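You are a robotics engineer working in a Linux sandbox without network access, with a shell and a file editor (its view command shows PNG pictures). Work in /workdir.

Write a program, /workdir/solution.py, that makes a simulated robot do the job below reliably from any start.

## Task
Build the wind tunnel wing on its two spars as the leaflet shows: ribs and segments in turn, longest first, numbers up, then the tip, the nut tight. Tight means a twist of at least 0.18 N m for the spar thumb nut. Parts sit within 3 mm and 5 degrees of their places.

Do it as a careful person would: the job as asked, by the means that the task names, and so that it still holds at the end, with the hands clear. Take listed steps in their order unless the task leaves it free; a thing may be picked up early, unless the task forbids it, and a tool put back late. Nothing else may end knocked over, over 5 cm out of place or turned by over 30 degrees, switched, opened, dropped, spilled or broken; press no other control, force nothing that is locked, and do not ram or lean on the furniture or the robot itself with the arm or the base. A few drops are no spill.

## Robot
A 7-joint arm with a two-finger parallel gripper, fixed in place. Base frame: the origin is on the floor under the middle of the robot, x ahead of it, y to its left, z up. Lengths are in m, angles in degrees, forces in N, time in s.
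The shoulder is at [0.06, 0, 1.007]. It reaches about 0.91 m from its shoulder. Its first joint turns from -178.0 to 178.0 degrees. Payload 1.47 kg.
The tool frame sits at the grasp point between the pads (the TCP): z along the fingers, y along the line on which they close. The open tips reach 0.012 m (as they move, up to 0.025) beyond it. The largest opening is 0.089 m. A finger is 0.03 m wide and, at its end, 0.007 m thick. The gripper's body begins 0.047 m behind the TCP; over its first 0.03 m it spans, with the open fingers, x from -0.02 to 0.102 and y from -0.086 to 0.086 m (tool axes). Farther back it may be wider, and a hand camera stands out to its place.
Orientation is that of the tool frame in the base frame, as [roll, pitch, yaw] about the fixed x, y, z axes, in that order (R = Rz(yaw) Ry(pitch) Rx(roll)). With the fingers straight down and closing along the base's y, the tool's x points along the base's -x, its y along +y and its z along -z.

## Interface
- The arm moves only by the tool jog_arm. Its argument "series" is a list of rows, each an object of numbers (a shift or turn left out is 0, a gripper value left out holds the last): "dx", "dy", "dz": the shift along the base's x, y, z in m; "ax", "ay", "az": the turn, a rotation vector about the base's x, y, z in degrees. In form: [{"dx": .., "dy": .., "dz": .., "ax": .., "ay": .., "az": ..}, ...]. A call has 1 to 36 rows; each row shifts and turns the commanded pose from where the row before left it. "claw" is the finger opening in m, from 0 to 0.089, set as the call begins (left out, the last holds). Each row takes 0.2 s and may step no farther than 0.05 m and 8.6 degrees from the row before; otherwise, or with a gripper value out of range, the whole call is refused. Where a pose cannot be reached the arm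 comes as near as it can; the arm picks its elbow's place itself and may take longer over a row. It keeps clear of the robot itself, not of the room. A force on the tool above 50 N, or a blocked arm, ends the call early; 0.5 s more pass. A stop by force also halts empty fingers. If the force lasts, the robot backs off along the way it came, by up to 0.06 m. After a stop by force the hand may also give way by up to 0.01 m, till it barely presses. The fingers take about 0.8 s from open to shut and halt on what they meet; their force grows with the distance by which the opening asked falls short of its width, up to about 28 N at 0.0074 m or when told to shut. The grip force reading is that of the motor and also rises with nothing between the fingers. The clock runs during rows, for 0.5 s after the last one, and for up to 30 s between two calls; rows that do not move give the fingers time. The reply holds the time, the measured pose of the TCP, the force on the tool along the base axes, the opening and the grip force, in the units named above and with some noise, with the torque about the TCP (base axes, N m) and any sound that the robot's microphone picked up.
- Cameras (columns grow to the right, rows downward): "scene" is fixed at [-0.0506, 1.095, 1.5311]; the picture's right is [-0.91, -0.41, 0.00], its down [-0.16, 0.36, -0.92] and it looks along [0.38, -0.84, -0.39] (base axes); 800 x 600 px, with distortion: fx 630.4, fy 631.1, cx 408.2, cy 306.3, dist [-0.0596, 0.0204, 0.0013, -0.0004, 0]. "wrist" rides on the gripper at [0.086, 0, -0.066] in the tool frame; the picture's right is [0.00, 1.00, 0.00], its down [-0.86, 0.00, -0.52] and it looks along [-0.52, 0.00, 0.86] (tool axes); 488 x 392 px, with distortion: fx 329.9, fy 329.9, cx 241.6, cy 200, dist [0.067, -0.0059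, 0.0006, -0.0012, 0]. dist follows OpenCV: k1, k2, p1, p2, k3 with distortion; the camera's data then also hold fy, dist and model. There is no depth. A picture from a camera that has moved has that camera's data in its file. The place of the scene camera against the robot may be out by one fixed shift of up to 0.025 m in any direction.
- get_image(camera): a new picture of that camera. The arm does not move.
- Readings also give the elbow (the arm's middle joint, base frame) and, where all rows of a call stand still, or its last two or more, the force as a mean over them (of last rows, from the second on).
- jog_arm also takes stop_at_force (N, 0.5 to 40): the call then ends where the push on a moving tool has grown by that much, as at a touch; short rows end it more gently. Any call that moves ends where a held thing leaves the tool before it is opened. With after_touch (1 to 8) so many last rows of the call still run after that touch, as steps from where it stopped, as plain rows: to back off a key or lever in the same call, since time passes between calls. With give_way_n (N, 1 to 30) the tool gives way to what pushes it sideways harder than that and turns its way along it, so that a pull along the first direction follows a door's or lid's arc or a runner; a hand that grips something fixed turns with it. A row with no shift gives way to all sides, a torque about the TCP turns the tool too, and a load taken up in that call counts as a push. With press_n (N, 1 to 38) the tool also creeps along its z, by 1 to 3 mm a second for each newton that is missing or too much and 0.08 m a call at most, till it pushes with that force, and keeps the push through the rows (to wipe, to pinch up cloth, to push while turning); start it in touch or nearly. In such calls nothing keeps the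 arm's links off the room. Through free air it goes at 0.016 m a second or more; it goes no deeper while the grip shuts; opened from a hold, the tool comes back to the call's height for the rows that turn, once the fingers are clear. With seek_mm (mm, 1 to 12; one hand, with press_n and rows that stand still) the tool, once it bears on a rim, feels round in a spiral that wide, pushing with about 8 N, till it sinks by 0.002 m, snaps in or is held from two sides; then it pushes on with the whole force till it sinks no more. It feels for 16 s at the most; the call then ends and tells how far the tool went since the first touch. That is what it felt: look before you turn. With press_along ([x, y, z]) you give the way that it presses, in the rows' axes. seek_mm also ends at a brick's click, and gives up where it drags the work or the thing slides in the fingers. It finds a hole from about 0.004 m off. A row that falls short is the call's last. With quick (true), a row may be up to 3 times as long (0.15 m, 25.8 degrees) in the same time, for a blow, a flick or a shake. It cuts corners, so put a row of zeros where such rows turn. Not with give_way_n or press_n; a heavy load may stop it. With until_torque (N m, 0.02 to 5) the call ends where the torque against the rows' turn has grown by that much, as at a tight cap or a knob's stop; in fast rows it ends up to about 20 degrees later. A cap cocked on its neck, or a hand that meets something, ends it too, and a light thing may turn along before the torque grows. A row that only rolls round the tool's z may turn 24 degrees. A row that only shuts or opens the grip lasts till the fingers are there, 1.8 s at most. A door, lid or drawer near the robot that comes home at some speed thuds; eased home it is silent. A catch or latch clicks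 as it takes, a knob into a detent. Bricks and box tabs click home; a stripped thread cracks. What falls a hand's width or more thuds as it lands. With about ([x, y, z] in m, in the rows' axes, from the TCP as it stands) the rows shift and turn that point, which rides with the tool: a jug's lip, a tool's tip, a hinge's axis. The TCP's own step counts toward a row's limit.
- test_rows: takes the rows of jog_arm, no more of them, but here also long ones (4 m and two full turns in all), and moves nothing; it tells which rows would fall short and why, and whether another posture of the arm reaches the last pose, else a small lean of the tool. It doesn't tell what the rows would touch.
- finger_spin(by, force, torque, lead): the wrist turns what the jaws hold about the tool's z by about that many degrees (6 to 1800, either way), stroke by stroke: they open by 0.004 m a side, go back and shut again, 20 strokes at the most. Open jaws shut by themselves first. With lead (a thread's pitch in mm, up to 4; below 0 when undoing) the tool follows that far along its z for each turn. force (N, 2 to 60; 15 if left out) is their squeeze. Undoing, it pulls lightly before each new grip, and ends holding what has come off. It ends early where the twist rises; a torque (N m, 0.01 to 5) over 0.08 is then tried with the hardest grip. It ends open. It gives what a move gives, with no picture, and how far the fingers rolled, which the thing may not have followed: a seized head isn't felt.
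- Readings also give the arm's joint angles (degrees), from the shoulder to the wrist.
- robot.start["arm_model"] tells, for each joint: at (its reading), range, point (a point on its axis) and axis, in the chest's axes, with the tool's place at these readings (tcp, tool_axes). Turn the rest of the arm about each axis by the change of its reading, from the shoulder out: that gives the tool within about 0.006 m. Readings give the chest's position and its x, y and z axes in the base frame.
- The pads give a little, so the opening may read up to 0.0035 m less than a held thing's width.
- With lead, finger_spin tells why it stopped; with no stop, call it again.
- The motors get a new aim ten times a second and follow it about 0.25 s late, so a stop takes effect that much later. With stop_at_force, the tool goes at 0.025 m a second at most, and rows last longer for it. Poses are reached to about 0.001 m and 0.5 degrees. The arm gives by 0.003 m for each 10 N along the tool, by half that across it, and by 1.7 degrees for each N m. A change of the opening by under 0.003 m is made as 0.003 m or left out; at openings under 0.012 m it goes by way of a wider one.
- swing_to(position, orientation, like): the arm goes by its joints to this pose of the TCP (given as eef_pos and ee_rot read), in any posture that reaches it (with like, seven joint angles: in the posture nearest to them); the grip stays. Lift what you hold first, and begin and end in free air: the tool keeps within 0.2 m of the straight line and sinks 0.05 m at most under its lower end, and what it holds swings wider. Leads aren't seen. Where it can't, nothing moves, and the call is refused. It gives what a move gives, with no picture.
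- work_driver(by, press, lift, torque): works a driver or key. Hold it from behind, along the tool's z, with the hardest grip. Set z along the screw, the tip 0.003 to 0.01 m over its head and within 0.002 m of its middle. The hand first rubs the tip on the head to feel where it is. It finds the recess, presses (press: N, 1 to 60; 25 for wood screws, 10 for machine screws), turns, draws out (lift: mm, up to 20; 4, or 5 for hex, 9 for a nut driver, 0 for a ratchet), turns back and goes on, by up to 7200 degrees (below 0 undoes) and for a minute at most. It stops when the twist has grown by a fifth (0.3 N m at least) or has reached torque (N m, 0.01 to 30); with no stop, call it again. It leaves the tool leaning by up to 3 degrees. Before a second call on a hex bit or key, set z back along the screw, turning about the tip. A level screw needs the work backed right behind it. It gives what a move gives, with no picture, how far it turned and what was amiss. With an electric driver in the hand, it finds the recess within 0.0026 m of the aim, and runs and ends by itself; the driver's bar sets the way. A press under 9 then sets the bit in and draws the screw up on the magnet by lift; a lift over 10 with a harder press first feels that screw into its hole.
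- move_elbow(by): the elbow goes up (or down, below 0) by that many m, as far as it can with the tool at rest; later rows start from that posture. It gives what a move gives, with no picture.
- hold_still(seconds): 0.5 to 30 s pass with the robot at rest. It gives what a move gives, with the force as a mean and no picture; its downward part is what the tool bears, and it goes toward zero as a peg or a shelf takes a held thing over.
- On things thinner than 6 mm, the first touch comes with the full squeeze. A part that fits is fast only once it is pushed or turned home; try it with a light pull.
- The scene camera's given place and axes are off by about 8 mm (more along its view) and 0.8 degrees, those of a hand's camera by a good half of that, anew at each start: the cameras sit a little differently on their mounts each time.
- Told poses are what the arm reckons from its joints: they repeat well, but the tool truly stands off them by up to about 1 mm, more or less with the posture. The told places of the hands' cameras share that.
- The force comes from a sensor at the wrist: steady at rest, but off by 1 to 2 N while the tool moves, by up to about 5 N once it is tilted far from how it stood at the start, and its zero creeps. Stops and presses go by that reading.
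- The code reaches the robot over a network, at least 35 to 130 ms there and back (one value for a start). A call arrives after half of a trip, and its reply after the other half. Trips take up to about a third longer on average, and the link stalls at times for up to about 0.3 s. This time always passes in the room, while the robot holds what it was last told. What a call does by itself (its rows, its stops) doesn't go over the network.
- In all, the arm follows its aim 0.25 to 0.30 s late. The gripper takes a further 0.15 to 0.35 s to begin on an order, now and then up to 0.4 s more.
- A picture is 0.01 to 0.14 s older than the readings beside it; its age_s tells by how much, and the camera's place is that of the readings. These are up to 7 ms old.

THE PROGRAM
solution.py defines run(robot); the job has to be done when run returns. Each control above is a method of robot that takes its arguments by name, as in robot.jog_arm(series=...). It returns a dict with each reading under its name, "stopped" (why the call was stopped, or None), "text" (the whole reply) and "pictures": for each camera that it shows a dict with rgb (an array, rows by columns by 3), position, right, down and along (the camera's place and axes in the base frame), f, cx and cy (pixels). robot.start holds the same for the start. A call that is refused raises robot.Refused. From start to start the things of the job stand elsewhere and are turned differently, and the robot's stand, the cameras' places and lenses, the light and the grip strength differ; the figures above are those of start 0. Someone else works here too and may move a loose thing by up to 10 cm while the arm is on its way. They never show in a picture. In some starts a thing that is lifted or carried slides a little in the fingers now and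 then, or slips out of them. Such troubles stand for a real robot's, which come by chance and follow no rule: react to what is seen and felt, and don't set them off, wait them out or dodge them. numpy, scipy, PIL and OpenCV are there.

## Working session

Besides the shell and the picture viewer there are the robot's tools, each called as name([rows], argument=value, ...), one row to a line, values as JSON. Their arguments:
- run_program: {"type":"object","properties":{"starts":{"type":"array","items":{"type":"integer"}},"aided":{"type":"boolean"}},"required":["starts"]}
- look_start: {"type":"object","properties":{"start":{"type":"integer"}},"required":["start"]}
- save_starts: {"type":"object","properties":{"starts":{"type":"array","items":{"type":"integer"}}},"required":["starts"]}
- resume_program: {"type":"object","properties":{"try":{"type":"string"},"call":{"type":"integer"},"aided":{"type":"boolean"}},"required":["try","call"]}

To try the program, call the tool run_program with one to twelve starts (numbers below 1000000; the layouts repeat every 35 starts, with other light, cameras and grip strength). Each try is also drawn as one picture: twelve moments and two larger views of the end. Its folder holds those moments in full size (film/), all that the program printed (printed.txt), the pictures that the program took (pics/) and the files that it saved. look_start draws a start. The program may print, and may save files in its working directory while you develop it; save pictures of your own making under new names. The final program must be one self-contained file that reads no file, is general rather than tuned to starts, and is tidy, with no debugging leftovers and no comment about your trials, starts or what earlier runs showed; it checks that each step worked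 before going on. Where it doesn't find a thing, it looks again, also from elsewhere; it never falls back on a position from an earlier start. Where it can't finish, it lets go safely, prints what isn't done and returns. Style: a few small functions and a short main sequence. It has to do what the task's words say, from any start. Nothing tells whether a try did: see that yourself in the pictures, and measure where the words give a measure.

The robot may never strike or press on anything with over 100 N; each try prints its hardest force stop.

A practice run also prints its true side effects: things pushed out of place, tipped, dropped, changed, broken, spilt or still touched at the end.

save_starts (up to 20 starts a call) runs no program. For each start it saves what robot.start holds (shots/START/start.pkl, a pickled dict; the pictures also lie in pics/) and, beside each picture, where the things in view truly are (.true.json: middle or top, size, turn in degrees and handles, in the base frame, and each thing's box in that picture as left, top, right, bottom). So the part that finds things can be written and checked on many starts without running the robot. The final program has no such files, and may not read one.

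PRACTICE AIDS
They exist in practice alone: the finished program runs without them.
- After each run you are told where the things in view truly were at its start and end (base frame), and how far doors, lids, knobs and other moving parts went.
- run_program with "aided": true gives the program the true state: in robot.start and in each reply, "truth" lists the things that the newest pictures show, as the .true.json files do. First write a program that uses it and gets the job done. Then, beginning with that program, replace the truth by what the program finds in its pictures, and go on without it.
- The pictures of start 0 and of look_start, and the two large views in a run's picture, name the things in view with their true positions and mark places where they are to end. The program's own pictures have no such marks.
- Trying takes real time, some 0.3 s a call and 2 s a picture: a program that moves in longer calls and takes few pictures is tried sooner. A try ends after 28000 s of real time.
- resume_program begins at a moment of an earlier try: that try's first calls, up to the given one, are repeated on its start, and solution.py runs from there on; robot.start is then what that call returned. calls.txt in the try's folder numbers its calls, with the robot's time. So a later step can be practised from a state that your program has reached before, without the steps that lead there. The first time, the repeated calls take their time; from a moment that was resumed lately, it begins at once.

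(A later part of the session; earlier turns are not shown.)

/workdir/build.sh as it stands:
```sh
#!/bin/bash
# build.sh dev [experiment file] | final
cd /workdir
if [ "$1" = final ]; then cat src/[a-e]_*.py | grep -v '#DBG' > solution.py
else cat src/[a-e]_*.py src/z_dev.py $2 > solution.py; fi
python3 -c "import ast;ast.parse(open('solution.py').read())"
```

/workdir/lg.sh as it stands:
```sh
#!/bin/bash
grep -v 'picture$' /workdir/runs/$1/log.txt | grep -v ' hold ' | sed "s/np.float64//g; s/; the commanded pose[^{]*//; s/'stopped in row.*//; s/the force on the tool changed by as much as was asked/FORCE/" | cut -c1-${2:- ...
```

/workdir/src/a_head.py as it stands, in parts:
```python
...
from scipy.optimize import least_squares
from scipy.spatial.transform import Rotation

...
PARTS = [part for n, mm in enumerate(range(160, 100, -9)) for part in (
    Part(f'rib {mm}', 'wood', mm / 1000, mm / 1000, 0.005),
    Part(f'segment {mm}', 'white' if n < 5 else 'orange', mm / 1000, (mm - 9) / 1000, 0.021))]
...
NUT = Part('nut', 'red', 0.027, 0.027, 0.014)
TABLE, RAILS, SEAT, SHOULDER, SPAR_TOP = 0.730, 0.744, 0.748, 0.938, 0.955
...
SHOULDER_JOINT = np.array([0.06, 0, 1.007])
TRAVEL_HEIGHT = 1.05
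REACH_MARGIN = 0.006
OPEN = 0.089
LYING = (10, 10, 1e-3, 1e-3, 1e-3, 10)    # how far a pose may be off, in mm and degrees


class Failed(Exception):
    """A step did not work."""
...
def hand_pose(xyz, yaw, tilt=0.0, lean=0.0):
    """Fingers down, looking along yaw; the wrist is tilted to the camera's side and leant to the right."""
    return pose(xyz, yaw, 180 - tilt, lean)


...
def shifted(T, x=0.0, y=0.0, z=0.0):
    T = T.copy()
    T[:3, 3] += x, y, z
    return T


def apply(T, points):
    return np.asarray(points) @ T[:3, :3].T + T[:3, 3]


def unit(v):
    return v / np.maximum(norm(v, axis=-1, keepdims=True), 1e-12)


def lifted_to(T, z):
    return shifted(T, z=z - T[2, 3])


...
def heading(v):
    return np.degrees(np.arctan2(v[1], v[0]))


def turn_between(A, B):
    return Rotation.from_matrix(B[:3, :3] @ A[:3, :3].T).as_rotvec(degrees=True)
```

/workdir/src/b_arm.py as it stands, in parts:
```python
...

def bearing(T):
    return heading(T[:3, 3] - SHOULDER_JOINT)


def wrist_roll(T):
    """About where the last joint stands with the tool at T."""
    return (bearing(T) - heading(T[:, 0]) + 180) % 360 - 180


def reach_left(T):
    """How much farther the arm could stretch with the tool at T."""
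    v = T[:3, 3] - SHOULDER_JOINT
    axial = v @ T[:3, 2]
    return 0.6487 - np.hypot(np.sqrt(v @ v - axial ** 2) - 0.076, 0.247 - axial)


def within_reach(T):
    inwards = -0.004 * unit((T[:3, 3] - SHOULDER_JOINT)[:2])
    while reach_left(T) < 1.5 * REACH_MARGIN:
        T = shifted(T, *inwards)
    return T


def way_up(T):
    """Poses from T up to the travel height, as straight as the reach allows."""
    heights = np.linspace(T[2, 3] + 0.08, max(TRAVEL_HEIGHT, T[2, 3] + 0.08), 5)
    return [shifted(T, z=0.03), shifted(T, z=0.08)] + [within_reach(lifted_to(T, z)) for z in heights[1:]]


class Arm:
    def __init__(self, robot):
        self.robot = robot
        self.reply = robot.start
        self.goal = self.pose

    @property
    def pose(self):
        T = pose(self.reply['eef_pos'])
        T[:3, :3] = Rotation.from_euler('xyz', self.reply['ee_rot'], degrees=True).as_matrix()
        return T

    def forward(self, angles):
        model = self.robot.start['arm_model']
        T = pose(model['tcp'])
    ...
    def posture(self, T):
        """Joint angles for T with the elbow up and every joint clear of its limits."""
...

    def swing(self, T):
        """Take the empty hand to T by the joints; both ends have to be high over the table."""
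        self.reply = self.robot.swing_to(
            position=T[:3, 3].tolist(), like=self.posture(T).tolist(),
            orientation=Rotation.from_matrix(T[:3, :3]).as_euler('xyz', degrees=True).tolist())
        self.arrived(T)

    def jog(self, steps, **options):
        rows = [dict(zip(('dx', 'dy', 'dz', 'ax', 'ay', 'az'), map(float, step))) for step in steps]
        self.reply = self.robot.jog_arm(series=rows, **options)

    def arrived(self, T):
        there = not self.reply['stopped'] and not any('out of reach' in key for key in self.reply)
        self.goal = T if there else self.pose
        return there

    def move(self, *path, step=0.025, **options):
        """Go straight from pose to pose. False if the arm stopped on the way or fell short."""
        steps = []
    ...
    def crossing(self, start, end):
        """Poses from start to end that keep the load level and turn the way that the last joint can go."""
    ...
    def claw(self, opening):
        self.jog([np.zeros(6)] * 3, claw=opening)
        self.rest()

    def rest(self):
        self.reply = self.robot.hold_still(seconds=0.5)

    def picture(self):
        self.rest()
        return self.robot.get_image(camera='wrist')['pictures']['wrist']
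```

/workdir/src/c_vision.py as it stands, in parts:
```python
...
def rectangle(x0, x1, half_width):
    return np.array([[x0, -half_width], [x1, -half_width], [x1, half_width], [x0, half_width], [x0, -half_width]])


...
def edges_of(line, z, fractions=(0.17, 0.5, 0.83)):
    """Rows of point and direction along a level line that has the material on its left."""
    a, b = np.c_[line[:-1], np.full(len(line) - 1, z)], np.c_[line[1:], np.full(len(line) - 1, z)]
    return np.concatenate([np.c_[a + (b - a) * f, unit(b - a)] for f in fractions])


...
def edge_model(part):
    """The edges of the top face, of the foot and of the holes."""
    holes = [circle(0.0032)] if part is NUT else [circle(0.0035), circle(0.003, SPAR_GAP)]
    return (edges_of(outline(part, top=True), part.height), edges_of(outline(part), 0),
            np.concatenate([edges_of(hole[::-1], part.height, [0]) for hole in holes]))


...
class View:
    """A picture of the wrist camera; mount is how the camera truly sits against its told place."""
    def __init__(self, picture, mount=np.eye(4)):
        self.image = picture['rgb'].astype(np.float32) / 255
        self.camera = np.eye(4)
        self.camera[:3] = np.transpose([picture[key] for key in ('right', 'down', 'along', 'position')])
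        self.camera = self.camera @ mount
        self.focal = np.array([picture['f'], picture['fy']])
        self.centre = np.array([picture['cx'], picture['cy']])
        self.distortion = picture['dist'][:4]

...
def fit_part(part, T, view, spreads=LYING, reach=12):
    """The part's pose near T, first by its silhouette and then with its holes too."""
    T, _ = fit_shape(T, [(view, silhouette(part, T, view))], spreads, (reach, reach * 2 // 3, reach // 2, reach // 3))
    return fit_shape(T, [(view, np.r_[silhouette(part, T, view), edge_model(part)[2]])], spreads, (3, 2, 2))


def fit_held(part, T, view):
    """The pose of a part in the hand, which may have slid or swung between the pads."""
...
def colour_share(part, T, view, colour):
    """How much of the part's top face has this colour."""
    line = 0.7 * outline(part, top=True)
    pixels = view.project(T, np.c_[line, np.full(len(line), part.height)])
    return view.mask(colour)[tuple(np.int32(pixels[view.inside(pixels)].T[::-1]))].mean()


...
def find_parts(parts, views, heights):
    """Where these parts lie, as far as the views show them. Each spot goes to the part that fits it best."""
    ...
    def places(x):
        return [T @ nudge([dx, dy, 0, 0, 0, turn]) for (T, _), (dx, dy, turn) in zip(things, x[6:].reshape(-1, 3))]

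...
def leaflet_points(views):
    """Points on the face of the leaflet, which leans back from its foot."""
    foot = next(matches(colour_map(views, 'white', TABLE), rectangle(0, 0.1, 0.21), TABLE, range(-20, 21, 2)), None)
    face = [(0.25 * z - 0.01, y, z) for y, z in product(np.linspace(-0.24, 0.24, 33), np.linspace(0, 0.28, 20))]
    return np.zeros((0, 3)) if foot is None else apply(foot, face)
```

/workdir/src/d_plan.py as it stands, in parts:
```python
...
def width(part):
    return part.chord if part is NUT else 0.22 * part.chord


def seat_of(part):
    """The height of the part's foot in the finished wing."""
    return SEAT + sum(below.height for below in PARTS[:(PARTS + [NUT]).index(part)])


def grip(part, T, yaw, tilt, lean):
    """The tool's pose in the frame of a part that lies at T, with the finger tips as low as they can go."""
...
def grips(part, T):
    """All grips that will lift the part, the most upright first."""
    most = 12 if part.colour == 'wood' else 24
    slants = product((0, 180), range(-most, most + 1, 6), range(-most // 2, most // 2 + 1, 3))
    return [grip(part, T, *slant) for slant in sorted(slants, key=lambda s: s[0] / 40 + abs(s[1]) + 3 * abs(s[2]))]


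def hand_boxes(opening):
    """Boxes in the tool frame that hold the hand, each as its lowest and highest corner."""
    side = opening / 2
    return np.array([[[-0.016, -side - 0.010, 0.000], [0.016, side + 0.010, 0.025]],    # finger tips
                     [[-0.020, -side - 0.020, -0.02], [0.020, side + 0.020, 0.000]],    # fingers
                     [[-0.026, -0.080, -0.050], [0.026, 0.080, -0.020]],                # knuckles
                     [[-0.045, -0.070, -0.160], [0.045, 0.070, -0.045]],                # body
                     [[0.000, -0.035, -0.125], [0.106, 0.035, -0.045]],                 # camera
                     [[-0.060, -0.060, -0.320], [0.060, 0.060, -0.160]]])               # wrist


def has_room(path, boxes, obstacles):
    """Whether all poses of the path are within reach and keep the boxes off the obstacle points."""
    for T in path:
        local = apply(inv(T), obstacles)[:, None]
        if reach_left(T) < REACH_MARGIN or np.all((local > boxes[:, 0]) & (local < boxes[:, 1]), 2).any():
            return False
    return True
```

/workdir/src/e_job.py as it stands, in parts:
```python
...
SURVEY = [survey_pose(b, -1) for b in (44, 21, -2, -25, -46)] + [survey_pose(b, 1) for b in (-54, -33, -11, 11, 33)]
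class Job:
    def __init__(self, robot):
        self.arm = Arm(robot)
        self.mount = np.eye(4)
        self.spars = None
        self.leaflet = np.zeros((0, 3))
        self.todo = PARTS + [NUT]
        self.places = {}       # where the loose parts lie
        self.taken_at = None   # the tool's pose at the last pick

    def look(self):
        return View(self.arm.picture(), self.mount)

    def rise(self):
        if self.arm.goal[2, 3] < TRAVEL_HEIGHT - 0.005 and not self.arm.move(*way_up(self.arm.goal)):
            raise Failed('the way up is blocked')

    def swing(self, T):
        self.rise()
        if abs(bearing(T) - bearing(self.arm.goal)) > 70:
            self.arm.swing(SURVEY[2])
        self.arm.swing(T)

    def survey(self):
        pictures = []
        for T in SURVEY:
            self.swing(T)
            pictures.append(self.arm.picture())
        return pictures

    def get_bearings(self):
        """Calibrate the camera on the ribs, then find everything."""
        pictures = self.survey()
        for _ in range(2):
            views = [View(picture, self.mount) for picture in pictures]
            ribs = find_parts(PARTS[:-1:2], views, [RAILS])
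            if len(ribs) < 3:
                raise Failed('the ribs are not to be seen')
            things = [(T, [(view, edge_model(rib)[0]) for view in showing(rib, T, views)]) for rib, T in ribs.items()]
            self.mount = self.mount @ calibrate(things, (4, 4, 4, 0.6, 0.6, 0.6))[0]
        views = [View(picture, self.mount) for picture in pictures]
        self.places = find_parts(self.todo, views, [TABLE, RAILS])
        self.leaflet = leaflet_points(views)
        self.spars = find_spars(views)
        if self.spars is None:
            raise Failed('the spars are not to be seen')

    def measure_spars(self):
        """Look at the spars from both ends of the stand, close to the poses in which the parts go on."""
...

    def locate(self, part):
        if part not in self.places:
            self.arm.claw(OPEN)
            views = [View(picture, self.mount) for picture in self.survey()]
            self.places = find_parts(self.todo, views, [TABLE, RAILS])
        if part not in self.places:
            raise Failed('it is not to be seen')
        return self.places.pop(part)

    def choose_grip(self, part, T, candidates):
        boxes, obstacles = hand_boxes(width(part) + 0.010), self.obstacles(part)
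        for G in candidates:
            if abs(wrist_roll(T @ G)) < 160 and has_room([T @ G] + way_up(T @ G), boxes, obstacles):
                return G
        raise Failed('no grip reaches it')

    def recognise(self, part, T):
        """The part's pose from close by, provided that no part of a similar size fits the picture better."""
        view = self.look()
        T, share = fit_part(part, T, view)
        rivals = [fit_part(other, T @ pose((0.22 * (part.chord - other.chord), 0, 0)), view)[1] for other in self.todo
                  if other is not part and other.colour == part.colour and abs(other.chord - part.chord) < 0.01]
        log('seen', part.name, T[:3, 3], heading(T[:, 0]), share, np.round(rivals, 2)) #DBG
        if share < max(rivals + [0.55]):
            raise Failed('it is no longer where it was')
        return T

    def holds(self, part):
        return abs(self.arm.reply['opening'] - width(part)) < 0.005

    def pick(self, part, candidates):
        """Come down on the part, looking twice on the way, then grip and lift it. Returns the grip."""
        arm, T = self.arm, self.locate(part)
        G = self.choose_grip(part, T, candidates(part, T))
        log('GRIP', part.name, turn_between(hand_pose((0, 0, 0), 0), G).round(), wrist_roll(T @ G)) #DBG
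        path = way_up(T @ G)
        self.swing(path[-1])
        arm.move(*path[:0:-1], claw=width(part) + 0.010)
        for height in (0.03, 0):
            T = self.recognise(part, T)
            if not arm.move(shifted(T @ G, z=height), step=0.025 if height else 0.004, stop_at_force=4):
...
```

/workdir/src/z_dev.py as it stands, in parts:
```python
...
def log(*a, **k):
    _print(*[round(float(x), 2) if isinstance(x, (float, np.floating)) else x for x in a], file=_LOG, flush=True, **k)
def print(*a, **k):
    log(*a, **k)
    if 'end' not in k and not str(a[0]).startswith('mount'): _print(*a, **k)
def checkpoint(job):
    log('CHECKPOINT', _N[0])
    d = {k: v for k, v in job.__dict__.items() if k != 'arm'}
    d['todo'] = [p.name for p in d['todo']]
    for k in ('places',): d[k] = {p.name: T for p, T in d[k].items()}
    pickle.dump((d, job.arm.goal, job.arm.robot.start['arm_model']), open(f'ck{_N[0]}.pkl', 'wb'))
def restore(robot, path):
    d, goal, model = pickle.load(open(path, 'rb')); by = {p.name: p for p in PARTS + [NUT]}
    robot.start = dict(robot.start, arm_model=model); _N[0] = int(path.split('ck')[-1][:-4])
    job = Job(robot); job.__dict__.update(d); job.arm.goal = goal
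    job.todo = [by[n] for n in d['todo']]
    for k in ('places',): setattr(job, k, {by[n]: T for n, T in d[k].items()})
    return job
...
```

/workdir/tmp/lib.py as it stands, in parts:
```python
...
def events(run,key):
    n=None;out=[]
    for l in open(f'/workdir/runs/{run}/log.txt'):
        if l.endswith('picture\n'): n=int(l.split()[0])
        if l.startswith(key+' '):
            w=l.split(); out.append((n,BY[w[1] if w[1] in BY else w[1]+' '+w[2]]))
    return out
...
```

```bash
cd /workdir && python3 - <<'E'
p='src/b_arm.py'; s=open(p).read()
a=s.index('def within_reach'); b=s.index('    @property')
s=s[:a]+'''def within_reach(T):
    inwards = -0.004 * unit((T[:3, 3] - SHOULDER_JOINT)[:2])
    while reach_left(T) < REACH_MARGIN:
        T = shifted(T, *inwards)
    return T


def way_up(T):
    """Poses from T up to the travel height, as straight as the reach allows."""
    heights = np.linspace(T[2, 3] + LIFT, TRAVEL_HEIGHT, 5) if T[2, 3] + LIFT < TRAVEL_HEIGHT else [TRAVEL_HEIGHT]
    return [within_reach(lifted_to(T, z)) for z in heights]


class Arm:
    def __init__(self, robot):
        self.robot = robot
        self.reply = robot.start
        self.goal = self.pose
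        self.owed = np.zeros(6)    # what the rounding of the rows has left over
        self.cameras = []          # the camera's told place in the tool frame, from each picture

'''+s[b:]
a=s.index('    def swing('); b=s.index('    def arrived')
s=s[:a]+'''    def swing(self, T):
        """Take the empty hand to T, by the joints if possible; both ends have to be high over the table."""
        try:
            self.reply = self.robot.swing_to(
                position=T[:3, 3].tolist(), like=self.posture(T).tolist(),
                orientation=Rotation.from_matrix(T[:3, :3]).as_euler('xyz', degrees=True).tolist())
        except self.robot.Refused:
            return self.move(*self.crossing(self.goal, T))
        return self.arrived(T)

    def jog(self, steps, **options):
        wanted = self.owed + np.cumsum(steps, 0)
        rounded = np.c_[wanted[:, :3].round(4), wanted[:, 3:].round(1)]
        self.owed = (wanted - rounded)[-1]
        rows = [dict(zip(('dx', 'dy', 'dz', 'ax', 'ay', 'az'), row)) for row in np.diff(rounded, axis=0, prepend=0).tolist()]
        self.reply = self.robot.jog_arm(series=rows, **options)

'''+s[b:]
a=s.index('    def picture(')
s=s[:a]+'''    def picture(self):
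        self.rest()
        picture = self.robot.get_image(camera='wrist')['pictures']['wrist']
        self.cameras.append(inv(self.pose) @ camera_pose(picture))
        return picture
'''
s=s.replace('''def bearing(T):''','''def camera_pose(picture):
    return np.r_[np.transpose([picture[key] for key in ('right', 'down', 'along', 'position')]), [[0, 0, 0, 1]]]


def bearing(T):''')
open(p,'w').write(s)

p='src/c_vision.py'; s=open(p).read()
s=s.replace('''        self.camera = np.eye(4)
        self.camera[:3] = np.transpose([picture[key] for key in ('right', 'down', 'along', 'position')])
        self.camera = self.camera @ mount
''','''        self.camera = camera_pose(picture) @ mount
''')
open(p,'w').write(s)

p='src/a_head.py'; s=open(p).read()
s=s.replace('''TRAVEL_HEIGHT = 1.05
''','''TRAVEL_HEIGHT, HOVER, LIFT = 1.05, SPAR_TOP + 0.022, 0.08
THREAD_PITCH, TIGHT = 0.001, 0.3
''')
open(p,'w').write(s)

p='src/d_plan.py'; s=open(p).read()
s=s.replace('''def hand_boxes(''','''def nut_frame(spars, G, z, angle):
    """The nut on the front spar, turned so that the camera of the hand that holds it points angle off the outward line."""
    return pose((*spars[:2, 3], z), bearing(spars) + angle - heading(G[:, 0]))


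def nut_grips(T, spars):
    """Grips on the nut at T that are tilted enough for the arm to reach through a whole stroke on the spar."""
    slanted = [grip(NUT, T, 180, -tilt, 0) for tilt in range(0, 25, 3)]
    return [pose(yaw=bearing(T) - heading(T[:, 0]) + yaw) @ G for G in slanted for yaw in (0, 45, -45, 90, -90, 135, -135)
            if all(reach_left(nut_frame(spars, G, HOVER if angle > 0 else SPAR_TOP, angle) @ G) > REACH_MARGIN
                   for angle in (STROKE, -STROKE))]


def hand_boxes(''')
open(p,'w').write(s)
p='src/a_head.py'; s=open(p).read()
s=s.replace('THREAD_PITCH, TIGHT = 0.001, 0.3','THREAD_PITCH, STROKE, TIGHT = 0.001, 50, 0.3')
open(p,'w').write(s)

p='src/e_job.py'; s=open(p).read()
s=s.replace('''        self.leaflet = np.zeros((0, 3))
''','''        self.leaflet = self.rack = np.zeros((0, 3))
''')
s=s.replace('''        self.leaflet = leaflet_points(views)
''','''        self.leaflet = leaflet_points(views)
        self.rack = np.concatenate([apply(T, edges_of(rectangle(-0.06, 0.06, 0.03) + [0.22 * rib.chord, 0], 0)[:, :3])
                                    for rib, T in ribs.items()])
''')
s=s.replace('''        if abs(bearing(T) - bearing(self.arm.goal)) > 70:
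            self.arm.swing(SURVEY[2])
        self.arm.swing(T)
''','''        if abs(bearing(T) - bearing(self.arm.goal)) > 70:
            self.arm.swing(SURVEY[2])
        if not self.arm.swing(T):
            raise Failed('the arm does not get there')
''')
a=s.index('    def locate(')
s=s[:a]+'''    def locate(self, part):
        if part not in self.places:
            self.arm.claw(OPEN)
            self.places = find_parts(self.todo, [View(picture, self.mount) for picture in self.survey()], [TABLE, RAILS])
        if part not in self.places:
            raise Failed('it is not to be seen')
        return self.places.pop(part)

    def choose_grip(self, part, T):
        boxes, obstacles = hand_boxes(width(part) + 0.010), self.obstacles(part)
        for G in nut_grips(T, self.spars) if part is NUT else grips(part, T):
            path = [T @ G, shifted(T @ G, z=0.03), shifted(T @ G, z=LIFT)] + way_up(T @ G)
            if abs(wrist_roll(T @ G)) < 160 and has_room(path, boxes, obstacles):
                return G
        raise Failed('no grip reaches it')

    def recognise(self, part, T):
        """The part's pose from close by, provided that no part of a similar size fits the picture better."""
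        view = self.look()
        T, share = fit_part(part, T, view, LYING[:5] + (1e-3,) if part is NUT else LYING)
        rivals = [fit_part(other, T @ pose((0.22 * (part.chord - other.chord), 0, 0)), view)[1] for other in self.todo
                  if other is not part and other.colour == part.colour and abs(other.chord - part.chord) < 0.01]
        log('seen', part.name, T[:3, 3], heading(T[:, 0]), share, np.round(rivals, 2)) #DBG
        if share < max(rivals + [0.55]):
            raise Failed('it is no longer where it was')
        return T

    def holds(self, part):
        return abs(self.arm.reply['opening'] - width(part)) < 0.006 and self.arm.reply['grasp_force'] > 5

    def pick(self, part):
        """Come down on the part, looking twice on the way, then grip and lift it. Returns the grip."""
        arm, T = self.arm, self.locate(part)
        G = self.choose_grip(part, T)
        log('GRIP', part.name, turn_between(hand_pose((0, 0, 0), heading(-G[:, 0])), G).round(), round(wrist_roll(T @ G))) #DBG
        path = way_up(T @ G)
        self.swing(path[-1])
        arm.move(*path[::-1], claw=width(part) + 0.010)
        for height in (0.03, 0):
            T = self.recognise(part, T)
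            if not arm.move(shifted(T @ G, z=height), step=0.025 if height else 0.004, stop_at_force=4):
                arm.move(shifted(arm.pose, z=0.001))
        if (arm.pose - T @ G)[2, 3] > max(0.011, part.height - 0.006):
            raise Failed('something is in the way of the fingers')
        self.taken_at = arm.goal
        arm.claw(0)
        if not (self.holds(part) and arm.move(shifted(arm.goal, z=LIFT)) and self.holds(part)):
            raise Failed('the grip did not hold')
        return G

    def put_back(self, part):
        """Lay a part that is still in the hand down where it came from."""
        arm = self.arm
        if self.holds(part):
            path = way_up(self.taken_at)
            self.rise()
            if arm.move(*arm.crossing(arm.goal, path[-1]), *path[::-1]):
                arm.move(self.taken_at, step=0.004, stop_at_force=4)
        arm.claw(width(part) + 0.012)
        self.rise()

    def bare_spot(self, part, G, goal, boxes):
        """A pose like goal beside the stand, over as bare a piece of the table as there is."""
        obstacles = self.obstacles(part)
        things = KDTree(np.r_[obstacles, self.rack][:, :2])
        spots = [shifted(goal, *radius * pose(yaw=180 + angle)[:2, 0])
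                 for radius, angle in product((0.15, 0.19), (0, 15, -15, 30, -30, 45, -45, 60, -60))]
        spots.sort(key=lambda T: -min(0.04, things.query(apply(T, edge_model(part)[0][:, :3])[:, :2])[0].min()))
        return next((T for T in spots if has_room([lifted_to(T, z) @ G for z in np.linspace(0.81, HOVER, 5)], boxes, obstacles)),
                    shifted(goal, x=-0.15))

    def bring(self, part, G, goal):
        """Carry the part to the stand, low over the table if the way is free, and raise it there. Returns the true grip."""
        arm = self.arm
        load = apply(inv(G), np.concatenate(edge_model(part))[:, :3])
        boxes = np.r_[hand_boxes(width(part)), [[load.min(0) - 0.012, load.max(0) + 0.012]]]
        top = lifted_to(self.bare_spot(part, G, goal, boxes), HOVER) @ G
        path = arm.crossing(arm.goal, lifted_to(top, arm.goal[2, 3]))
        if not has_room(path, boxes, self.obstacles(part)):
            path = way_up(arm.goal)
            path += arm.crossing(path[-1], lifted_to(top, TRAVEL_HEIGHT))
            log('high road') #DBG
        if not arm.move(*path, top):
            raise Failed('it did not get to the spars')
        view = self.look()
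        tool = view.camera @ inv(np.mean(arm.cameras, 0) @ self.mount)
        T, share = fit_held(part, tool @ inv(G), view)
        D = G @ inv(tool) @ T; log('held', part.name, (D[:3, 3] * 1000).round(1), turn_between(np.eye(4), D).round(1), share) #DBG
        if share < 0.5 or not self.holds(part):
            raise Failed('it is not in the hand as it should be')
        return inv(T) @ tool

    def on_spars(self, part, G, z):
        """The tool's pose with the held part's foot at height z on the spars, leaning only if the reach demands it."""
        if part is NUT:
            return within_reach(nut_frame(self.spars, G, z, STROKE) @ G)
        pivot = np.clip(SPAR_TOP - z, 0, part.height) / 2
        poses = [lifted_to(self.spars, z + pivot) @ pose(roll=roll) @ shifted(G, z=-pivot) for roll in np.arange(0, 12, 0.25)]
        return next((T for T in poses if reach_left(T) > REACH_MARGIN), poses[-1])

    def feel(self, radius):
        """Press lightly on what blocks the part and spiral round, so that it drops over the spar."""
        start = shifted(self.arm.pose, z=-0.0015)
        spiral = [shifted(start, *radius * s * np.array([np.cos(19 * s), np.sin(19 * s)])) for s in np.linspace(0, 1, 33)]
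        self.arm.move(*spiral, start)

    def slip_on(self, part, G, heights):
        """Put the held part over the spars, height by height, feeling for the way where it is blocked."""
        arm = self.arm
        hover = self.on_spars(part, G, HOVER)
        if not (arm.move(lifted_to(arm.goal, hover[2, 3]), hover) and arm.move(self.on_spars(part, G, SPAR_TOP + 0.003), step=0.006)):
            raise Failed('it did not get over the spars')
        for z in heights:
            for radius in (0.0015, 0.002, 0.003, None):
                log('hole', ((arm.pose @ inv(G) - self.spars)[:2, 3] * 1000).round(1)) #DBG
                if arm.move(self.on_spars(part, G, z), step=0.0015, stop_at_force=3):
                    break
                log('BLOCKED', round(1000 * (arm.pose @ inv(G))[2, 3], 1)) #DBG
                if radius is None or not self.holds(part):
                    arm.move(self.on_spars(part, G, SPAR_TOP), hover)
                    raise Failed('it does not go onto the spars')
                self.feel(radius)

    def slide_down(self, part, G, start):
        """Follow the spars down towards the part's seat for as long as the hand's body clears them."""
        lowest, obstacles = seat_of(part) + (0.010 if part.colour == 'wood' else 0.001), self.obstacles(part)
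        path = [self.on_spars(part, G, z) for z in np.arange(start, lowest, -0.004)]
        self.arm.move(*takewhile(lambda T: has_room([T], hand_boxes(0)[3:], obstacles), path), stop_at_force=6)

    def thread(self, part):
        """Put the part over both spars, lower it as far as the hand can go, and let it slide to its seat."""
        arm = self.arm
        G = self.bring(part, self.pick(part), self.spars)
        self.slip_on(part, G, (SPAR_TOP - 0.007, SHOULDER + 0.003, SHOULDER - 0.006))
        self.slide_down(part, G, SHOULDER - 0.007)
        release = lifted_to(self.spars, (arm.pose @ inv(G))[2, 3])
        arm.claw(width(part) + 0.012)
        arm.move(self.on_spars(part, G, SHOULDER), self.on_spars(part, G, HOVER))
        view = self.look()
        T, share = fit_part(part, release, view, (0.5, 0.5, 8, 0.3, 4, 1))
        log('release', round(1000 * release[2, 3]), round(1000 * T[2, 3]), share) #DBG
        if share > 0.55 and T[2, 3] > seat_of(part) + 0.012:
            log('HANGS') #DBG
            G = grip(part, self.spars, 0 if G[0, 0] < 0 else 180, 0, 0) @ pose((0, 0, -part.height))
            arm.move(self.on_spars(part, G, HOVER), claw=0.013)
            self.slide_down(part, G, SPAR_TOP)
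            arm.move(self.on_spars(part, G, SHOULDER), self.on_spars(part, G, HOVER), claw=OPEN)
            view = self.look()
        if not self.seated(part, view):
            raise Failed('it is not on the wing')

    def seated(self, part, view):
        """Whether the top of the wing has the part's colour and, for the parts near enough to tell, its height."""
        seat = lifted_to(self.spars, seat_of(part))
        T, share = fit_part(part, seat, view, (0.5, 0.5, 5, 0.3, 0.3, 1))
        below = (PARTS + [NUT])[(PARTS + [NUT]).index(part) - 1].colour if part is not PARTS[0] else 'white'
        log('seated', part.name, round((T - seat)[2, 3] * 1000, 1), share, colour_share(part, seat, view, part.colour), colour_share(part, seat, view, below)) #DBG
        if part in (PARTS[-1], NUT):
            return share > 0.45 and abs(T - seat)[2, 3] < 0.003
        return colour_share(part, seat, view, part.colour) > colour_share(part, seat, view, below)

    def screw_on(self):
        """Set the nut on the front spar and turn it down, stroke by stroke, until it is tight."""
        arm = self.arm
        nominal = self.pick(NUT)
        G = self.bring(NUT, nominal, nut_frame(self.spars, nominal, HOVER, STROKE))
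        self.slip_on(NUT, G, [SPAR_TOP - 0.004])
        arm.move(self.on_spars(NUT, G, seat_of(NUT)), step=0.0005, stop_at_force=3)
        z = (arm.pose @ inv(G))[2, 3]
        log('thread at', round(z * 1000, 1)) #DBG
        checkpoint(self) #DBG
        for stroke in range(60):
            arm.claw(0.037)
            arm.move(*[nut_frame(self.spars, nominal, z, angle) @ nominal for angle in (0, STROKE)][not stroke:])
            arm.rest()
            zero = arm.reply['wrist_torque'][2]
            arm.claw(0)
            arc = [(angle, max(seat_of(NUT), z - THREAD_PITCH * (STROKE - angle) / 360)) for angle in range(STROKE, -STROKE - 1, -5)]
            arm.move(*[nut_frame(self.spars, nominal, z, angle) @ nominal for angle, z in arc], until_torque=TIGHT + 0.04)
            z = arc[-1][1]
            twist = arm.reply['wrist_torque'][2] - zero
            log('stroke', stroke, twist, round(norm(arm.reply['contact_force']), 1), end=' ') #DBG
            if twist > TIGHT:
                break
        else:
            raise Failed('it does not get tight')
        arm.claw(0.05)
        log() #DBG
        if not self.seated(NUT, self.look()):
            raise Failed('it is tight but not down on the tip')

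    def fit_on(self, part):
        for _ in range(ATTEMPTS):
            try:
                self.screw_on() if part is NUT else self.thread(part)
                self.todo.remove(part)
                checkpoint(self) #DBG
                return
            except Failed as trouble:
                print(f'{part.name}: {trouble}')
                self.put_back(part)
        raise Failed(f'{part.name} could not be put on')


def run(robot):
    job = Job(robot)
    try:
        job.get_bearings()
        job.measure_spars()
        checkpoint(job) #DBG
        for part in PARTS + [NUT]:
            job.fit_on(part)
        job.rise()
    except Failed as trouble:
        print(f'Stopped: {trouble}. Not done: {", ".join(part.name for part in job.todo)}.')
'''
open(p,'w').write(s)
p='src/a_head.py'; s=open(p).read()
s=s.replace('from scipy.spatial.transform','from scipy.spatial import KDTree\nfrom scipy.spatial.transform').replace('OPEN = 0.089\n','OPEN = 0.089\nATTEMPTS = 5\n')
open(p,'w').write(s)
p='src/z_dev.py'; s=open(p).read()
s=s.replace("d = {k: v for k, v in job.__dict__.items() if k != 'arm'}","d = {k: v for k, v in job.__dict__.items() if k != 'arm'}; d['cameras'] = job.arm.cameras")
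s=s.replace("job.arm.goal = goal","job.arm.goal = goal; job.arm.cameras = d.get('cameras', [])")
open(p,'w').write(s)
E
cat > tmp/exp.py <<'E'


def experiment(robot):
    for key, v in (('dz', 0.00004), ('dz', 0.00014), ('az', 0.04), ('az', 0.14), ('az', 0.004)):
        a = robot.hold_still(seconds=0.5)
        for _ in range(2): robot.jog_arm(series=[{key: v}] * 36)
        b = robot.hold_still(seconds=0.5)
        print(key, v * 72, (np.array(b['eef_pos']) - a['eef_pos']).round(4), (np.array(b['ee_rot']) - a['ee_rot']).round(1))
E
./build.sh dev tmp/exp.py
```

```text
(no output)
```

resume_program(try="016_start2", call=1)

```text
start 2: the program ran to its end; ended at 95 s after 20 calls; force stops 0; side effects: none; picture: runs/022_start2/film.png
truly, at the start (base frame, m): first wing rib middle [0.491, 0.188, 0.746], turned 0.0 degrees; first wing segment middle [0.39, -0.137, 0.74], turned 86.0 degrees; second wing rib middle [0.49, 0.306, 0.746], turned 0.0 degrees; second wing segment middle [0.572, -0.458, 0.741], turned -179.0 degrees; third wing rib middle [0.492, 0.011, 0.746], turned 0.0 degrees; third wing segment middle [0.481, -0.363, 0.74], turned 21.0 degrees; fourth wing rib middle [0.491, 0.129, 0.746], turned 0.0 degrees; fourth wing segment middle [0.479, -0.523, 0.74], turned 1.0 degrees; fifth wing rib middle [0.492, -0.048, 0.746], turned 0.0 degrees; fifth wing segment middle [0.613, -0.258, 0.74], turned -6.0 degrees; sixth wing rib middle [0.491, 0.07, 0.746], turned 0.0 degrees; sixth wing segment middle [0.528, -0.18, 0.74], turned 5.0 degrees; seventh wing rib middle [0.49, 0.247, 0.746], turned 0.0 degrees; seventh wing segment middle [0.44, -0.287, 0.74], turned 10.0 degrees; wing tip middle [0.607, -0.353,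 0.736], turned -117.0 degrees; spar thumb nut middle [0.437, -0.45, 0.737], turned 65.0 degrees
truly, at the end (base frame, m): first wing rib middle [0.491, 0.188, 0.746], turned 0.0 degrees; first wing segment middle [0.39, -0.137, 0.74], turned 86.0 degrees; second wing rib middle [0.49, 0.306, 0.746], turned 0.0 degrees; second wing segment middle [0.572, -0.458, 0.741], turned -179.0 degrees; third wing rib middle [0.492, 0.011, 0.746], turned 0.0 degrees; third wing segment middle [0.481, -0.363, 0.74], turned 21.0 degrees; fourth wing rib middle [0.491, 0.129, 0.746], turned 0.0 degrees; fourth wing segment middle [0.479, -0.523, 0.74], turned 1.0 degrees; fifth wing rib middle [0.492, -0.048, 0.746], turned 0.0 degrees; fifth wing segment middle [0.613, -0.258, 0.74], turned -6.0 degrees; sixth wing rib middle [0.491, 0.07, 0.746], turned 0.0 degrees; sixth wing segment middle [0.528, -0.18, 0.74], turned 5.0 degrees; seventh wing rib middle [0.49, 0.247, 0.746], turned 0.0 degrees; seventh wing segment middle [0.44, -0.287, 0.74], turned 10.0 degrees; wing tip middle [0.607, -0.353, 0.736], turned -117.0 degrees; rib board middle [0.491, 0.129, 0.737], turned -90.0 degrees
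dz 0.00288 [ 0.     -0.0001  0.    ] [0. 0. 0.]
dz 0.010079999999999999 [-0.0001  0.      0.0069] [0. 0. 0.]
az 2.88 [0.0002 0.     0.0001] [0. 0. 3.]
az 10.080000000000002 [-0.0002 -0.0007  0.0003] [ 0.  -0.1 10. ]
az 0.28800000000000003 [0. 0. 0.] [0. 0. 0.]
```

```bash
cd /workdir && sed -i 's/wanted\[:, 3:\].round(1)/wanted[:, 3:].round(2)/' src/b_arm.py && ./build.sh dev
```

```text
(no output)
```

run_program(starts=[0,16,31,29])

```text
start 0: the program ran to its end; ended at 2677 s after 1355 calls; force stops 0; side effects: none; picture: runs/023_start0/film.png
truly, at the start (base frame, m): first wing rib middle [0.607, 0.303, 0.746], turned -2.0 degrees; first wing segment middle [0.543, -0.254, 0.74], turned -77.0 degrees; second wing rib middle [0.611, 0.42, 0.746], turned -2.0 degrees; second wing segment middle [0.74, -0.109, 0.741], turned 166.0 degrees; third wing rib middle [0.6, 0.126, 0.746], turned -2.0 degrees; third wing segment middle [0.747, -0.189, 0.74], turned -6.0 degrees; fourth wing rib middle [0.605, 0.244, 0.746], turned -2.0 degrees; fourth wing segment middle [0.646, -0.382, 0.74], turned -1.0 degrees; fifth wing rib middle [0.598, 0.067, 0.746], turned -2.0 degrees; fifth wing segment middle [0.56, -0.012, 0.741], turned 21.0 degrees; sixth wing rib middle [0.602, 0.185, 0.746], turned -2.0 degrees; sixth wing segment middle [0.632, -0.265, 0.74], turned 97.0 degrees; seventh wing rib middle [0.609, 0.361, 0.746], turned -2.0 degrees; seventh wing segment middle [0.778, -0.312, 0.74], turned -80.0 degrees; wing tip middle [0.479, 0.17, 0.736], turned -107.0 degrees; spar thumb nut middle [0.487, -0.097, 0.737], turned -109.0 degrees
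truly, at the end (base frame, m): first wing rib middle [0.751, 0.03, 0.75], turned -90.0 degrees; first wing segment middle [0.751, 0.03, 0.763], turned -90.0 degrees; second wing rib middle [0.751, 0.032, 0.776], turned -91.0 degrees; second wing segment middle [0.751, 0.032, 0.789], turned -91.0 degrees; third wing rib middle [0.751, 0.034, 0.802], turned -91.0 degrees; third wing segment middle [0.751, 0.034, 0.815], turned -91.0 degrees; fourth wing rib middle [0.751, 0.036, 0.828], turned -90.0 degrees; fourth wing segment middle [0.75, 0.035, 0.841], turned -92.0 degrees; fifth wing rib middle [0.751, 0.038, 0.854], turned -91.0 degrees; fifth wing segment middle [0.75, 0.037, 0.867], turned -90.0 degrees; sixth wing rib middle [0.751, 0.039, 0.879], turned -91.0 degrees; sixth wing segment middle [0.751, 0.04, 0.892], turned -89.0 degrees; seventh wing rib middle [0.751, 0.042, 0.905], turned -89.0 degrees; seventh wing segment middle [0.751, 0.042, 0.918], turned -89.0 degrees; wing tip middle [0.751, 0.044, 0.935], turned -89.0 degrees; spar thumb nut middle [0.932, -0.023, 0.745], turned -177.0 degrees
segment 151: it does not go onto the spars
segment 151: it does not go onto the spars
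segment 151: it does not go onto the spars
rib 142: it does not go onto the spars
tip: it does not go onto the spars
nut: it does not get tight
nut: it is not to be seen
nut: it is not to be seen
nut: it is not to be seen
nut: it is not to be seen
Stopped: nut could not be put on. Not done: nut.

start 16: the program ran to its end; ended at 729 s after 426 calls; force stops 0; side effects: none; picture: runs/023_start16/film.png
truly, at the start (base frame, m): first wing rib middle [0.591, 0.227, 0.746], turned -3.0 degrees; first wing segment middle [0.564, -0.181, 0.74], turned 4.0 degrees; second wing rib middle [0.597, 0.345, 0.746], turned -3.0 degrees; second wing segment middle [0.581, -0.419, 0.741], turned 0.0 degrees; third wing rib middle [0.582, 0.05, 0.746], turned -3.0 degrees; third wing segment middle [0.567, -0.247, 0.74], turned 174.0 degrees; fourth wing rib middle [0.588, 0.168, 0.746], turned -3.0 degrees; fourth wing segment middle [0.649, -0.508, 0.74], turned 148.0 degrees; fifth wing rib middle [0.579, -0.009, 0.746], turned -3.0 degrees; fifth wing segment middle [0.598, -0.112, 0.74], turned 14.0 degrees; sixth wing rib middle [0.585, 0.109, 0.746], turned -3.0 degrees; sixth wing segment middle [0.591, -0.317, 0.74], turned -6.0 degrees; seventh wing rib middle [0.594, 0.286, 0.746], turned -3.0 degrees; seventh wing segment middle [0.724, -0.354, 0.74], turned -150.0 degrees; wing tip middle [0.727, 0.057, 0.736], turned -21.0 degrees; spar thumb nut middle [0.716, -0.269, 0.737], turned 127.0 degrees
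truly, at the end (base frame, m): first wing segment middle [0.751, -0.07, 0.763], turned -91.0 degrees; second wing segment middle [0.75, -0.068, 0.789], turned -90.0 degrees; third wing segment middle [0.751, -0.066, 0.815], turned -90.0 degrees; fourth wing rib middle [0.751, -0.064, 0.828], turned -91.0 degrees; fourth wing segment middle [0.649, -0.508, 0.74], turned 148.0 degrees; fifth wing rib middle [0.579, -0.009, 0.746], turned -3.0 degrees; fifth wing segment middle [0.598, -0.112, 0.74], turned 14.0 degrees; sixth wing rib middle [0.585, 0.109, 0.746], turned -3.0 degrees; sixth wing segment middle [0.591, -0.317, 0.74], turned -6.0 degrees; seventh wing rib middle [0.594, 0.286, 0.746], turned -3.0 degrees; seventh wing segment middle [0.724, -0.354, 0.74], turned -150.0 degrees; wing tip middle [0.727, 0.057, 0.736], turned -21.0 degrees; spar thumb nut middle [0.716, -0.269, 0.737], turned 127.0 degrees; propeller middle [0.89, -0.73, 0.908], turned -92.0 degrees; propeller middle [0.95, -0.73, 0.908], turned -87.0 degrees; leaflet middle [0.93, -0.273, 0.863], turned -95.0 degrees
segment 133: it is no longer where it was
segment 133: it is no longer where it was
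segment 133: it is no longer where it was
segment 133: it is no longer where it was
segment 133: it is no longer where it was
Stopped: segment 133 could not be put on. Not done: segment 133, rib 124, segment 124, rib 115, segment 115, rib 106, segment 106, tip, nut.

start 31: the program ran to its end; ended at 1879 s after 949 calls; force stops 0; side effects: none; picture: runs/023_start31/film.png
truly, at the start (base frame, m): first wing rib middle [0.526, 0.133, 0.746], turned 4.0 degrees; first wing segment middle [0.528, -0.302, 0.74], turned 15.0 degrees; second wing rib middle [0.517, 0.251, 0.746], turned 4.0 degrees; second wing segment middle [0.531, -0.519, 0.741], turned 0.0 degrees; third wing rib middle [0.539, -0.044, 0.746], turned 4.0 degrees; third wing segment middle [0.596, -0.404, 0.74], turned 5.0 degrees; fourth wing rib middle [0.53, 0.074, 0.746], turned 4.0 degrees; fourth wing segment middle [0.616, -0.569, 0.74], turned 2.0 degrees; fifth wing rib middle [0.543, -0.102, 0.746], turned 4.0 degrees; fifth wing segment middle [0.544, -0.184, 0.741], turned 20.0 degrees; sixth wing rib middle [0.535, 0.015, 0.746], turned 4.0 degrees; sixth wing segment middle [0.479, -0.426, 0.74], turned 92.0 degrees; seventh wing rib middle [0.521, 0.192, 0.746], turned 4.0 degrees; seventh wing segment middle [0.504, -0.625, 0.74], turned -168.0 degrees; wing tip middle [0.726, 0.02, 0.736], turned 102.0 degrees; spar thumb nut middle [0.421, -0.055, 0.737], turned -116.0 degrees
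truly, at the end (base frame, m): first wing rib middle [0.7, -0.171, 0.75], turned -92.0 degrees; first wing segment middle [0.701, -0.17, 0.763], turned -90.0 degrees; second wing rib middle [0.7, -0.169, 0.776], turned -90.0 degrees; second wing segment middle [0.701, -0.169, 0.789], turned -90.0 degrees; third wing rib middle [0.7, -0.167, 0.802], turned -90.0 degrees; third wing segment middle [0.701, -0.167, 0.815], turned -90.0 degrees; fourth wing rib middle [0.701, -0.165, 0.828], turned -90.0 degrees; fourth wing segment middle [0.701, -0.165, 0.841], turned -90.0 degrees; fifth wing rib middle [0.701, -0.163, 0.854], turned -90.0 degrees; fifth wing segment middle [0.701, -0.163, 0.867], turned -90.0 degrees; sixth wing rib middle [0.701, -0.16, 0.88], turned -90.0 degrees; sixth wing segment middle [0.701, -0.16, 0.893], turned -90.0 degrees; seventh wing rib middle [0.701, -0.158, 0.906], turned -90.0 degrees; seventh wing segment middle [0.701, -0.158, 0.919], turned -90.0 degrees; wing tip middle [0.701, -0.156, 0.935], turned -90.0 degrees; spar thumb nut middle [0.701, -0.135, 0.948], turned -67.0 degrees
segment 115: it did not get to the spars
nut: it does not get tight
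Stopped: the way up is blocked. Not done: nut.

start 29: the program ran to its end; ended at 1074 s after 636 calls; force stops 0; side effects: none; picture: runs/023_start29/film.png
truly, at the start (base frame, m): first wing rib middle [0.42, 0.327, 0.746], turned 0.0 degrees; first wing segment middle [0.465, -0.106, 0.74], turned -17.0 degrees; second wing rib middle [0.42, 0.445, 0.746], turned 0.0 degrees; second wing segment middle [0.426, -0.322, 0.741], turned -7.0 degrees; third wing rib middle [0.421, 0.15, 0.746], turned 0.0 degrees; third wing segment middle [0.396, -0.188, 0.74], turned -3.0 degrees; fourth wing rib middle [0.421, 0.268, 0.746], turned 0.0 degrees; fourth wing segment middle [0.397, -0.385, 0.74], turned -1.0 degrees; fifth wing rib middle [0.421, 0.091, 0.746], turned 0.0 degrees; fifth wing segment middle [0.475, -0.001, 0.74], turned -154.0 degrees; sixth wing rib middle [0.421, 0.209, 0.746], turned 0.0 degrees; sixth wing segment middle [0.439, -0.255, 0.74], turned -6.0 degrees; seventh wing rib middle [0.42, 0.386, 0.746], turned 0.0 degrees; seventh wing segment middle [0.584, -0.298, 0.74], turned 106.0 degrees; wing tip middle [0.632, -0.117, 0.736], turned -114.0 degrees; spar thumb nut middle [0.352, -0.109, 0.737], turned 172.0 degrees
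truly, at the end (base frame, m): first wing rib middle [0.601, 0.03, 0.75], turned -91.0 degrees; first wing segment middle [0.602, 0.03, 0.763], turned -89.0 degrees; second wing rib middle [0.601, 0.032, 0.776], turned -89.0 degrees; second wing segment middle [0.601, 0.032, 0.789], turned -91.0 degrees; third wing rib middle [0.602, 0.033, 0.802], turned -90.0 degrees; third wing segment middle [0.601, 0.034, 0.815], turned -91.0 degrees; fourth wing rib middle [0.601, 0.036, 0.828], turned -91.0 degrees; fourth wing segment middle [0.601, 0.036, 0.841], turned -89.0 degrees; fifth wing rib middle [0.601, 0.038, 0.854], turned -89.0 degrees; fifth wing segment middle [0.601, 0.038, 0.867], turned -89.0 degrees; sixth wing rib middle [0.601, 0.039, 0.879], turned -89.0 degrees; sixth wing segment middle [0.601, 0.039, 0.892], turned -89.0 degrees; seventh wing rib middle [0.601, 0.041, 0.905], turned -90.0 degrees; seventh wing segment middle [0.601, 0.042, 0.918], turned -90.0 degrees; wing tip middle [0.632, -0.117, 0.736], turned -114.0 degrees; spar thumb nut middle [0.352, -0.109, 0.737], turned 172.0 degrees
tip: it is no longer where it was
tip: it is no longer where it was
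tip: no grip reaches it
tip: it is no longer where it was
tip: it is no longer where it was
Stopped: tip could not be put on. Not done: tip, nut.
```

```bash
cd /workdir; cat > ev.sh <<'E'
#!/bin/bash
# ev.sh run [grep pattern] : one line per attempt
python3 - "$@" <<'P'
import sys,re
run=sys.argv[1]; out='';holes=0
for l in open(f'/workdir/runs/{run}/log.txt'):
    l=l.rstrip().replace('np.float64','')
    if l.startswith('stroke'):
        w=l.split(); out+=f' {w[2]}/{w[3]}'; continue
    if l.startswith('  ') or not l:
        m=re.search(r'q \[[^\]]*\] (.*\S.*)',l)
        if m and 'changed by as much' not in l:
            out+=f' !{l.split()[0]}:'+re.sub(r'stopped in row |the |; commanded.*','',m.group(1)).replace("{'heard': 'thud'}",'thud')[:44]
        continue
    if '; ' in l and 'mount' in l: l=l[l.index('mount'):]
    elif re.match(r'\S+( \d+)? [01]\.\d+ \[.*\]; ',l):
        rest=l.split('; ')[-1]; out+=' <survey>'
        if rest.startswith('  '): continue
        l=rest
    l=re.sub(r'\s+',' ',l).replace('[ ','[').replace(' ]',']').replace('. ',' ').replace('.]',']').replace('-0 ','0 ')
    if l.startswith('GRIP'): out+='\n'+l.replace('GRIP ','').replace('segment','seg').replace(' [0 0 0]','').replace(' [0 0 -0]',''); holes=0; continue
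    l=re.sub(r'^(seen|held|seated) (rib \d+|segment \d+|tip|nut)',r'\1',l)
    if l.startswith('seen'): l='s'+l.split(']',1)[1].split(' ',2)[2].split(' [')[0]
    if l.startswith('hole'): continue
    out+='|'+l.replace('CHECKPOINT ','ck').replace('BLOCKED ','B').replace('release ','r')
for l in out.split('\n'):
    if len(sys.argv)<3 or re.search(sys.argv[2],l): print(l)
P
E
./ev.sh 023_start0
```

```text
|mount [5.46 4.85 -2.46 0.3 0.38 -0.13] 0.91|mount [0.24 -0.04 0 0 -0.03 -0.01] 0.91 <survey>|mount [-0.16 -0.16 -0.13 0.01 0.04 -0] 0.75|spars [0.7505 0.0651 0.938] -89.95 0.75|ck51
rib 160 -149|s0.95|s0.89|held [-0.1 0.1 0.7] [-0.4 -0.1 0] 0.83|r903 871 0.23|seated 3.6 0.56 0.68 0.0|ck77
seg 160 -128|s0.87|s0.83|held [-1 0.1 0.7] [0.1 0.2 0.1] 0.89 !99: thud|r892 875 0.16|seated 3.5 0.6 0.74 0.0|ck103
rib 151 -140|s0.95|s0.91|held [-3.7 0 0.4] [-0.4 0.4 0.1] 0.86|B939.2|r903 882 0.23|seated 5.2 0.48 0.68 0.0|ck131
seg 151 [-6 12 1] 6|s0.89|s0.83|held [0 0 0.3] [-0.7 0 -0.4] 0.86|B940.0|B939.9|B939.9|B939.9|segment 151: it does not go onto the spars <survey>
seg 151 [-6 12 1] 6|s0.89|s0.82|held [0.1 0 1.2] [-1 0.4 -0.7] 0.85|B941.1|B940.2|B940.2|B940.2|segment 151: it does not go onto the spars <survey>
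seg 151 [-6 12 1] 7|s0.91|s0.84|held [0.1 0 1.1] [-1 0.1 -0.5] 0.85|B939.8|B939.8|B938.2|B937.5|segment 151: it does not go onto the spars !288:8: held thing left tool; commanded pose is n <survey>
seg 151 [-3 12 0] -4|s0.88|s0.8|held [-0.5 -0.7 -3.2] [-3.1 0.5 0.4] 0.88 !344: thud|r887 869 0.24|seated -0.9 0.67 0.74 0.0|ck348
rib 142 15|s0.95|s0.89|held [0.7 -0.2 0.7] [-0.1 0.1 0.4] 0.75|B953.9|B939.4|B939.3|B939.4|B939.4|rib 142: it does not go onto the spars <survey>
rib 142 15|s0.93|s0.87|held [0.3 -0.2 0.6] [-0.3 0.2 0.2] 0.75|r903 899 0.24|seated 0.3 0.6 0.84 0.0|ck440
seg 142 -10|s0.85|s0.83|held [1 -0.2 -1.1] [0 -0.6 0.1] 0.82|r891 883 0.26|seated 0.5 0.72 0.79 0.0|ck466
rib 133 -154|s0.94|s0.85|held [0.3 0.1 0.2] [-0.8 0 -0.3] 0.83|r899 877 0.26|seated 1.3 0.51 0.71 0.0|ck492
seg 133 147|s0.92|s0.85|held [-0.7 0.1 -0.3] [0.2 0.3 0.1] 0.89|r891 872 0.28|seated 2.0 0.62 0.74 0.0|ck519
rib 124 9|s0.93|s0.84|held [0.2 -0.2 0.4] [0.3 0.2 0.6] 0.7|r899 890 0.23|seated 0.4 0.72 0.82 0.0|ck545
seg 124 157|s0.91|s0.89|held [0 0.1 1.3] [0.1 0.4 0.1] 0.91|r891 885 0.27|seated -0.8 0.43 0.74 0.0|ck572
rib 115 -159|s0.94|s0.92|held [0 0.1 0.7] [-0.1 -0.1 0.4] 0.85|r899 884 0.56|seated 2.1 0.56 0.74 0.0|ck598
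seg 115 57|s0.95|s0.85|held [0.3 0 0.3] [0.2 -0.1 0.3] 0.88|r891 882 0.65|seated -0.9 0.66 0.87 0.0|ck624
rib 106 -144|s0.95|s0.92|held [-0.2 0.1 -0] [-0.3 -0.3 -0.1] 0.86|B939.2|r915 906 0.71|seated 0.0 0.73 0.74 0.42|ck652
seg 106 [6 -18 1] -120|s0.94|s0.89|held [-1 0.7 0.5] [2.7 -0.1 -0.3] 0.91|r911 909 0.8|seated -0.4 0.8 1.0 0.0|ck678
tip -50|s0.66|s0.72|held [-0.4 0 -0.3] [0 0.1 -0] 0.82|B954.0|B938.5|B938.5|B938.5|B938.5|tip: it does not go onto the spars <survey>
tip -50|s0.66|s0.72|held [-0.3 0 0.1] [-0.2 0.2 0.2] 0.82|B954.0|B938.7|B938.5|B938.6|r932 929 0.78|seated -1.5 0.78 1.0 0.0|ck777
nut [-2 -9 -0] 0|s0.7|s0.74|held [-1 0.3 -1.5] [-0.4 -1.2 -0.3] 0.85|thread at 953.4|ck796 !797: thud 0.0/0.9 0.01/0.9 0.01/1.2 0.01/0.9 -0.01/1.1 0.01/0.9 -0.01/1.3 0.02/1.3 0.01/1.4 0.02/1.3 0.01/1.2 0.01/3.0 -0.01/3.4 0.02/3.7 0.0/4.0 !908:1: held thing left tool; commanded pose is n -0.01/3.2 0.0/5.3 !922:6: held thing left tool; commanded pose is n -0.01/2.5 !929:5: held thing left tool; commanded pose is n 0.01/1.7 !936:8: held thing left tool; commanded pose is n 0.0/1.9 !943:8: held thing left tool; commanded pose is n 0.0/2.4 0.08/1.4 0.06/1.4 0.09/1.6 0.07/2.5 0.07/1.5 0.08/1.5 0.07/1.6 0.09/3.1 0.05/1.5 0.08/1.4 0.11/1.0 0.11/1.4 0.08/3.6 0.07/1.7 0.11/1.6 0.08/1.6 0.03/3.1 0.06/1.8 0.13/1.3 0.1/2.6 0.09/1.6 0.06/1.7 0.09/1.3 0.07/1.4 0.06/1.6 0.07/1.6 0.03/1.3 0.07/1.8 0.09/1.5 0.06/1.4 0.06/1.6 0.04/1.5 0.09/2.6 0.1/2.5 0.05/1.7 0.03/2.0 0.06/1.6 0.09/1.5 0.07/1.6|nut: it is not to be seen|nut: it is not to be seen|nut: it is not to be seen|nut: it is not to be seen|Stopped: nut could not be put on Not done: nut.
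```

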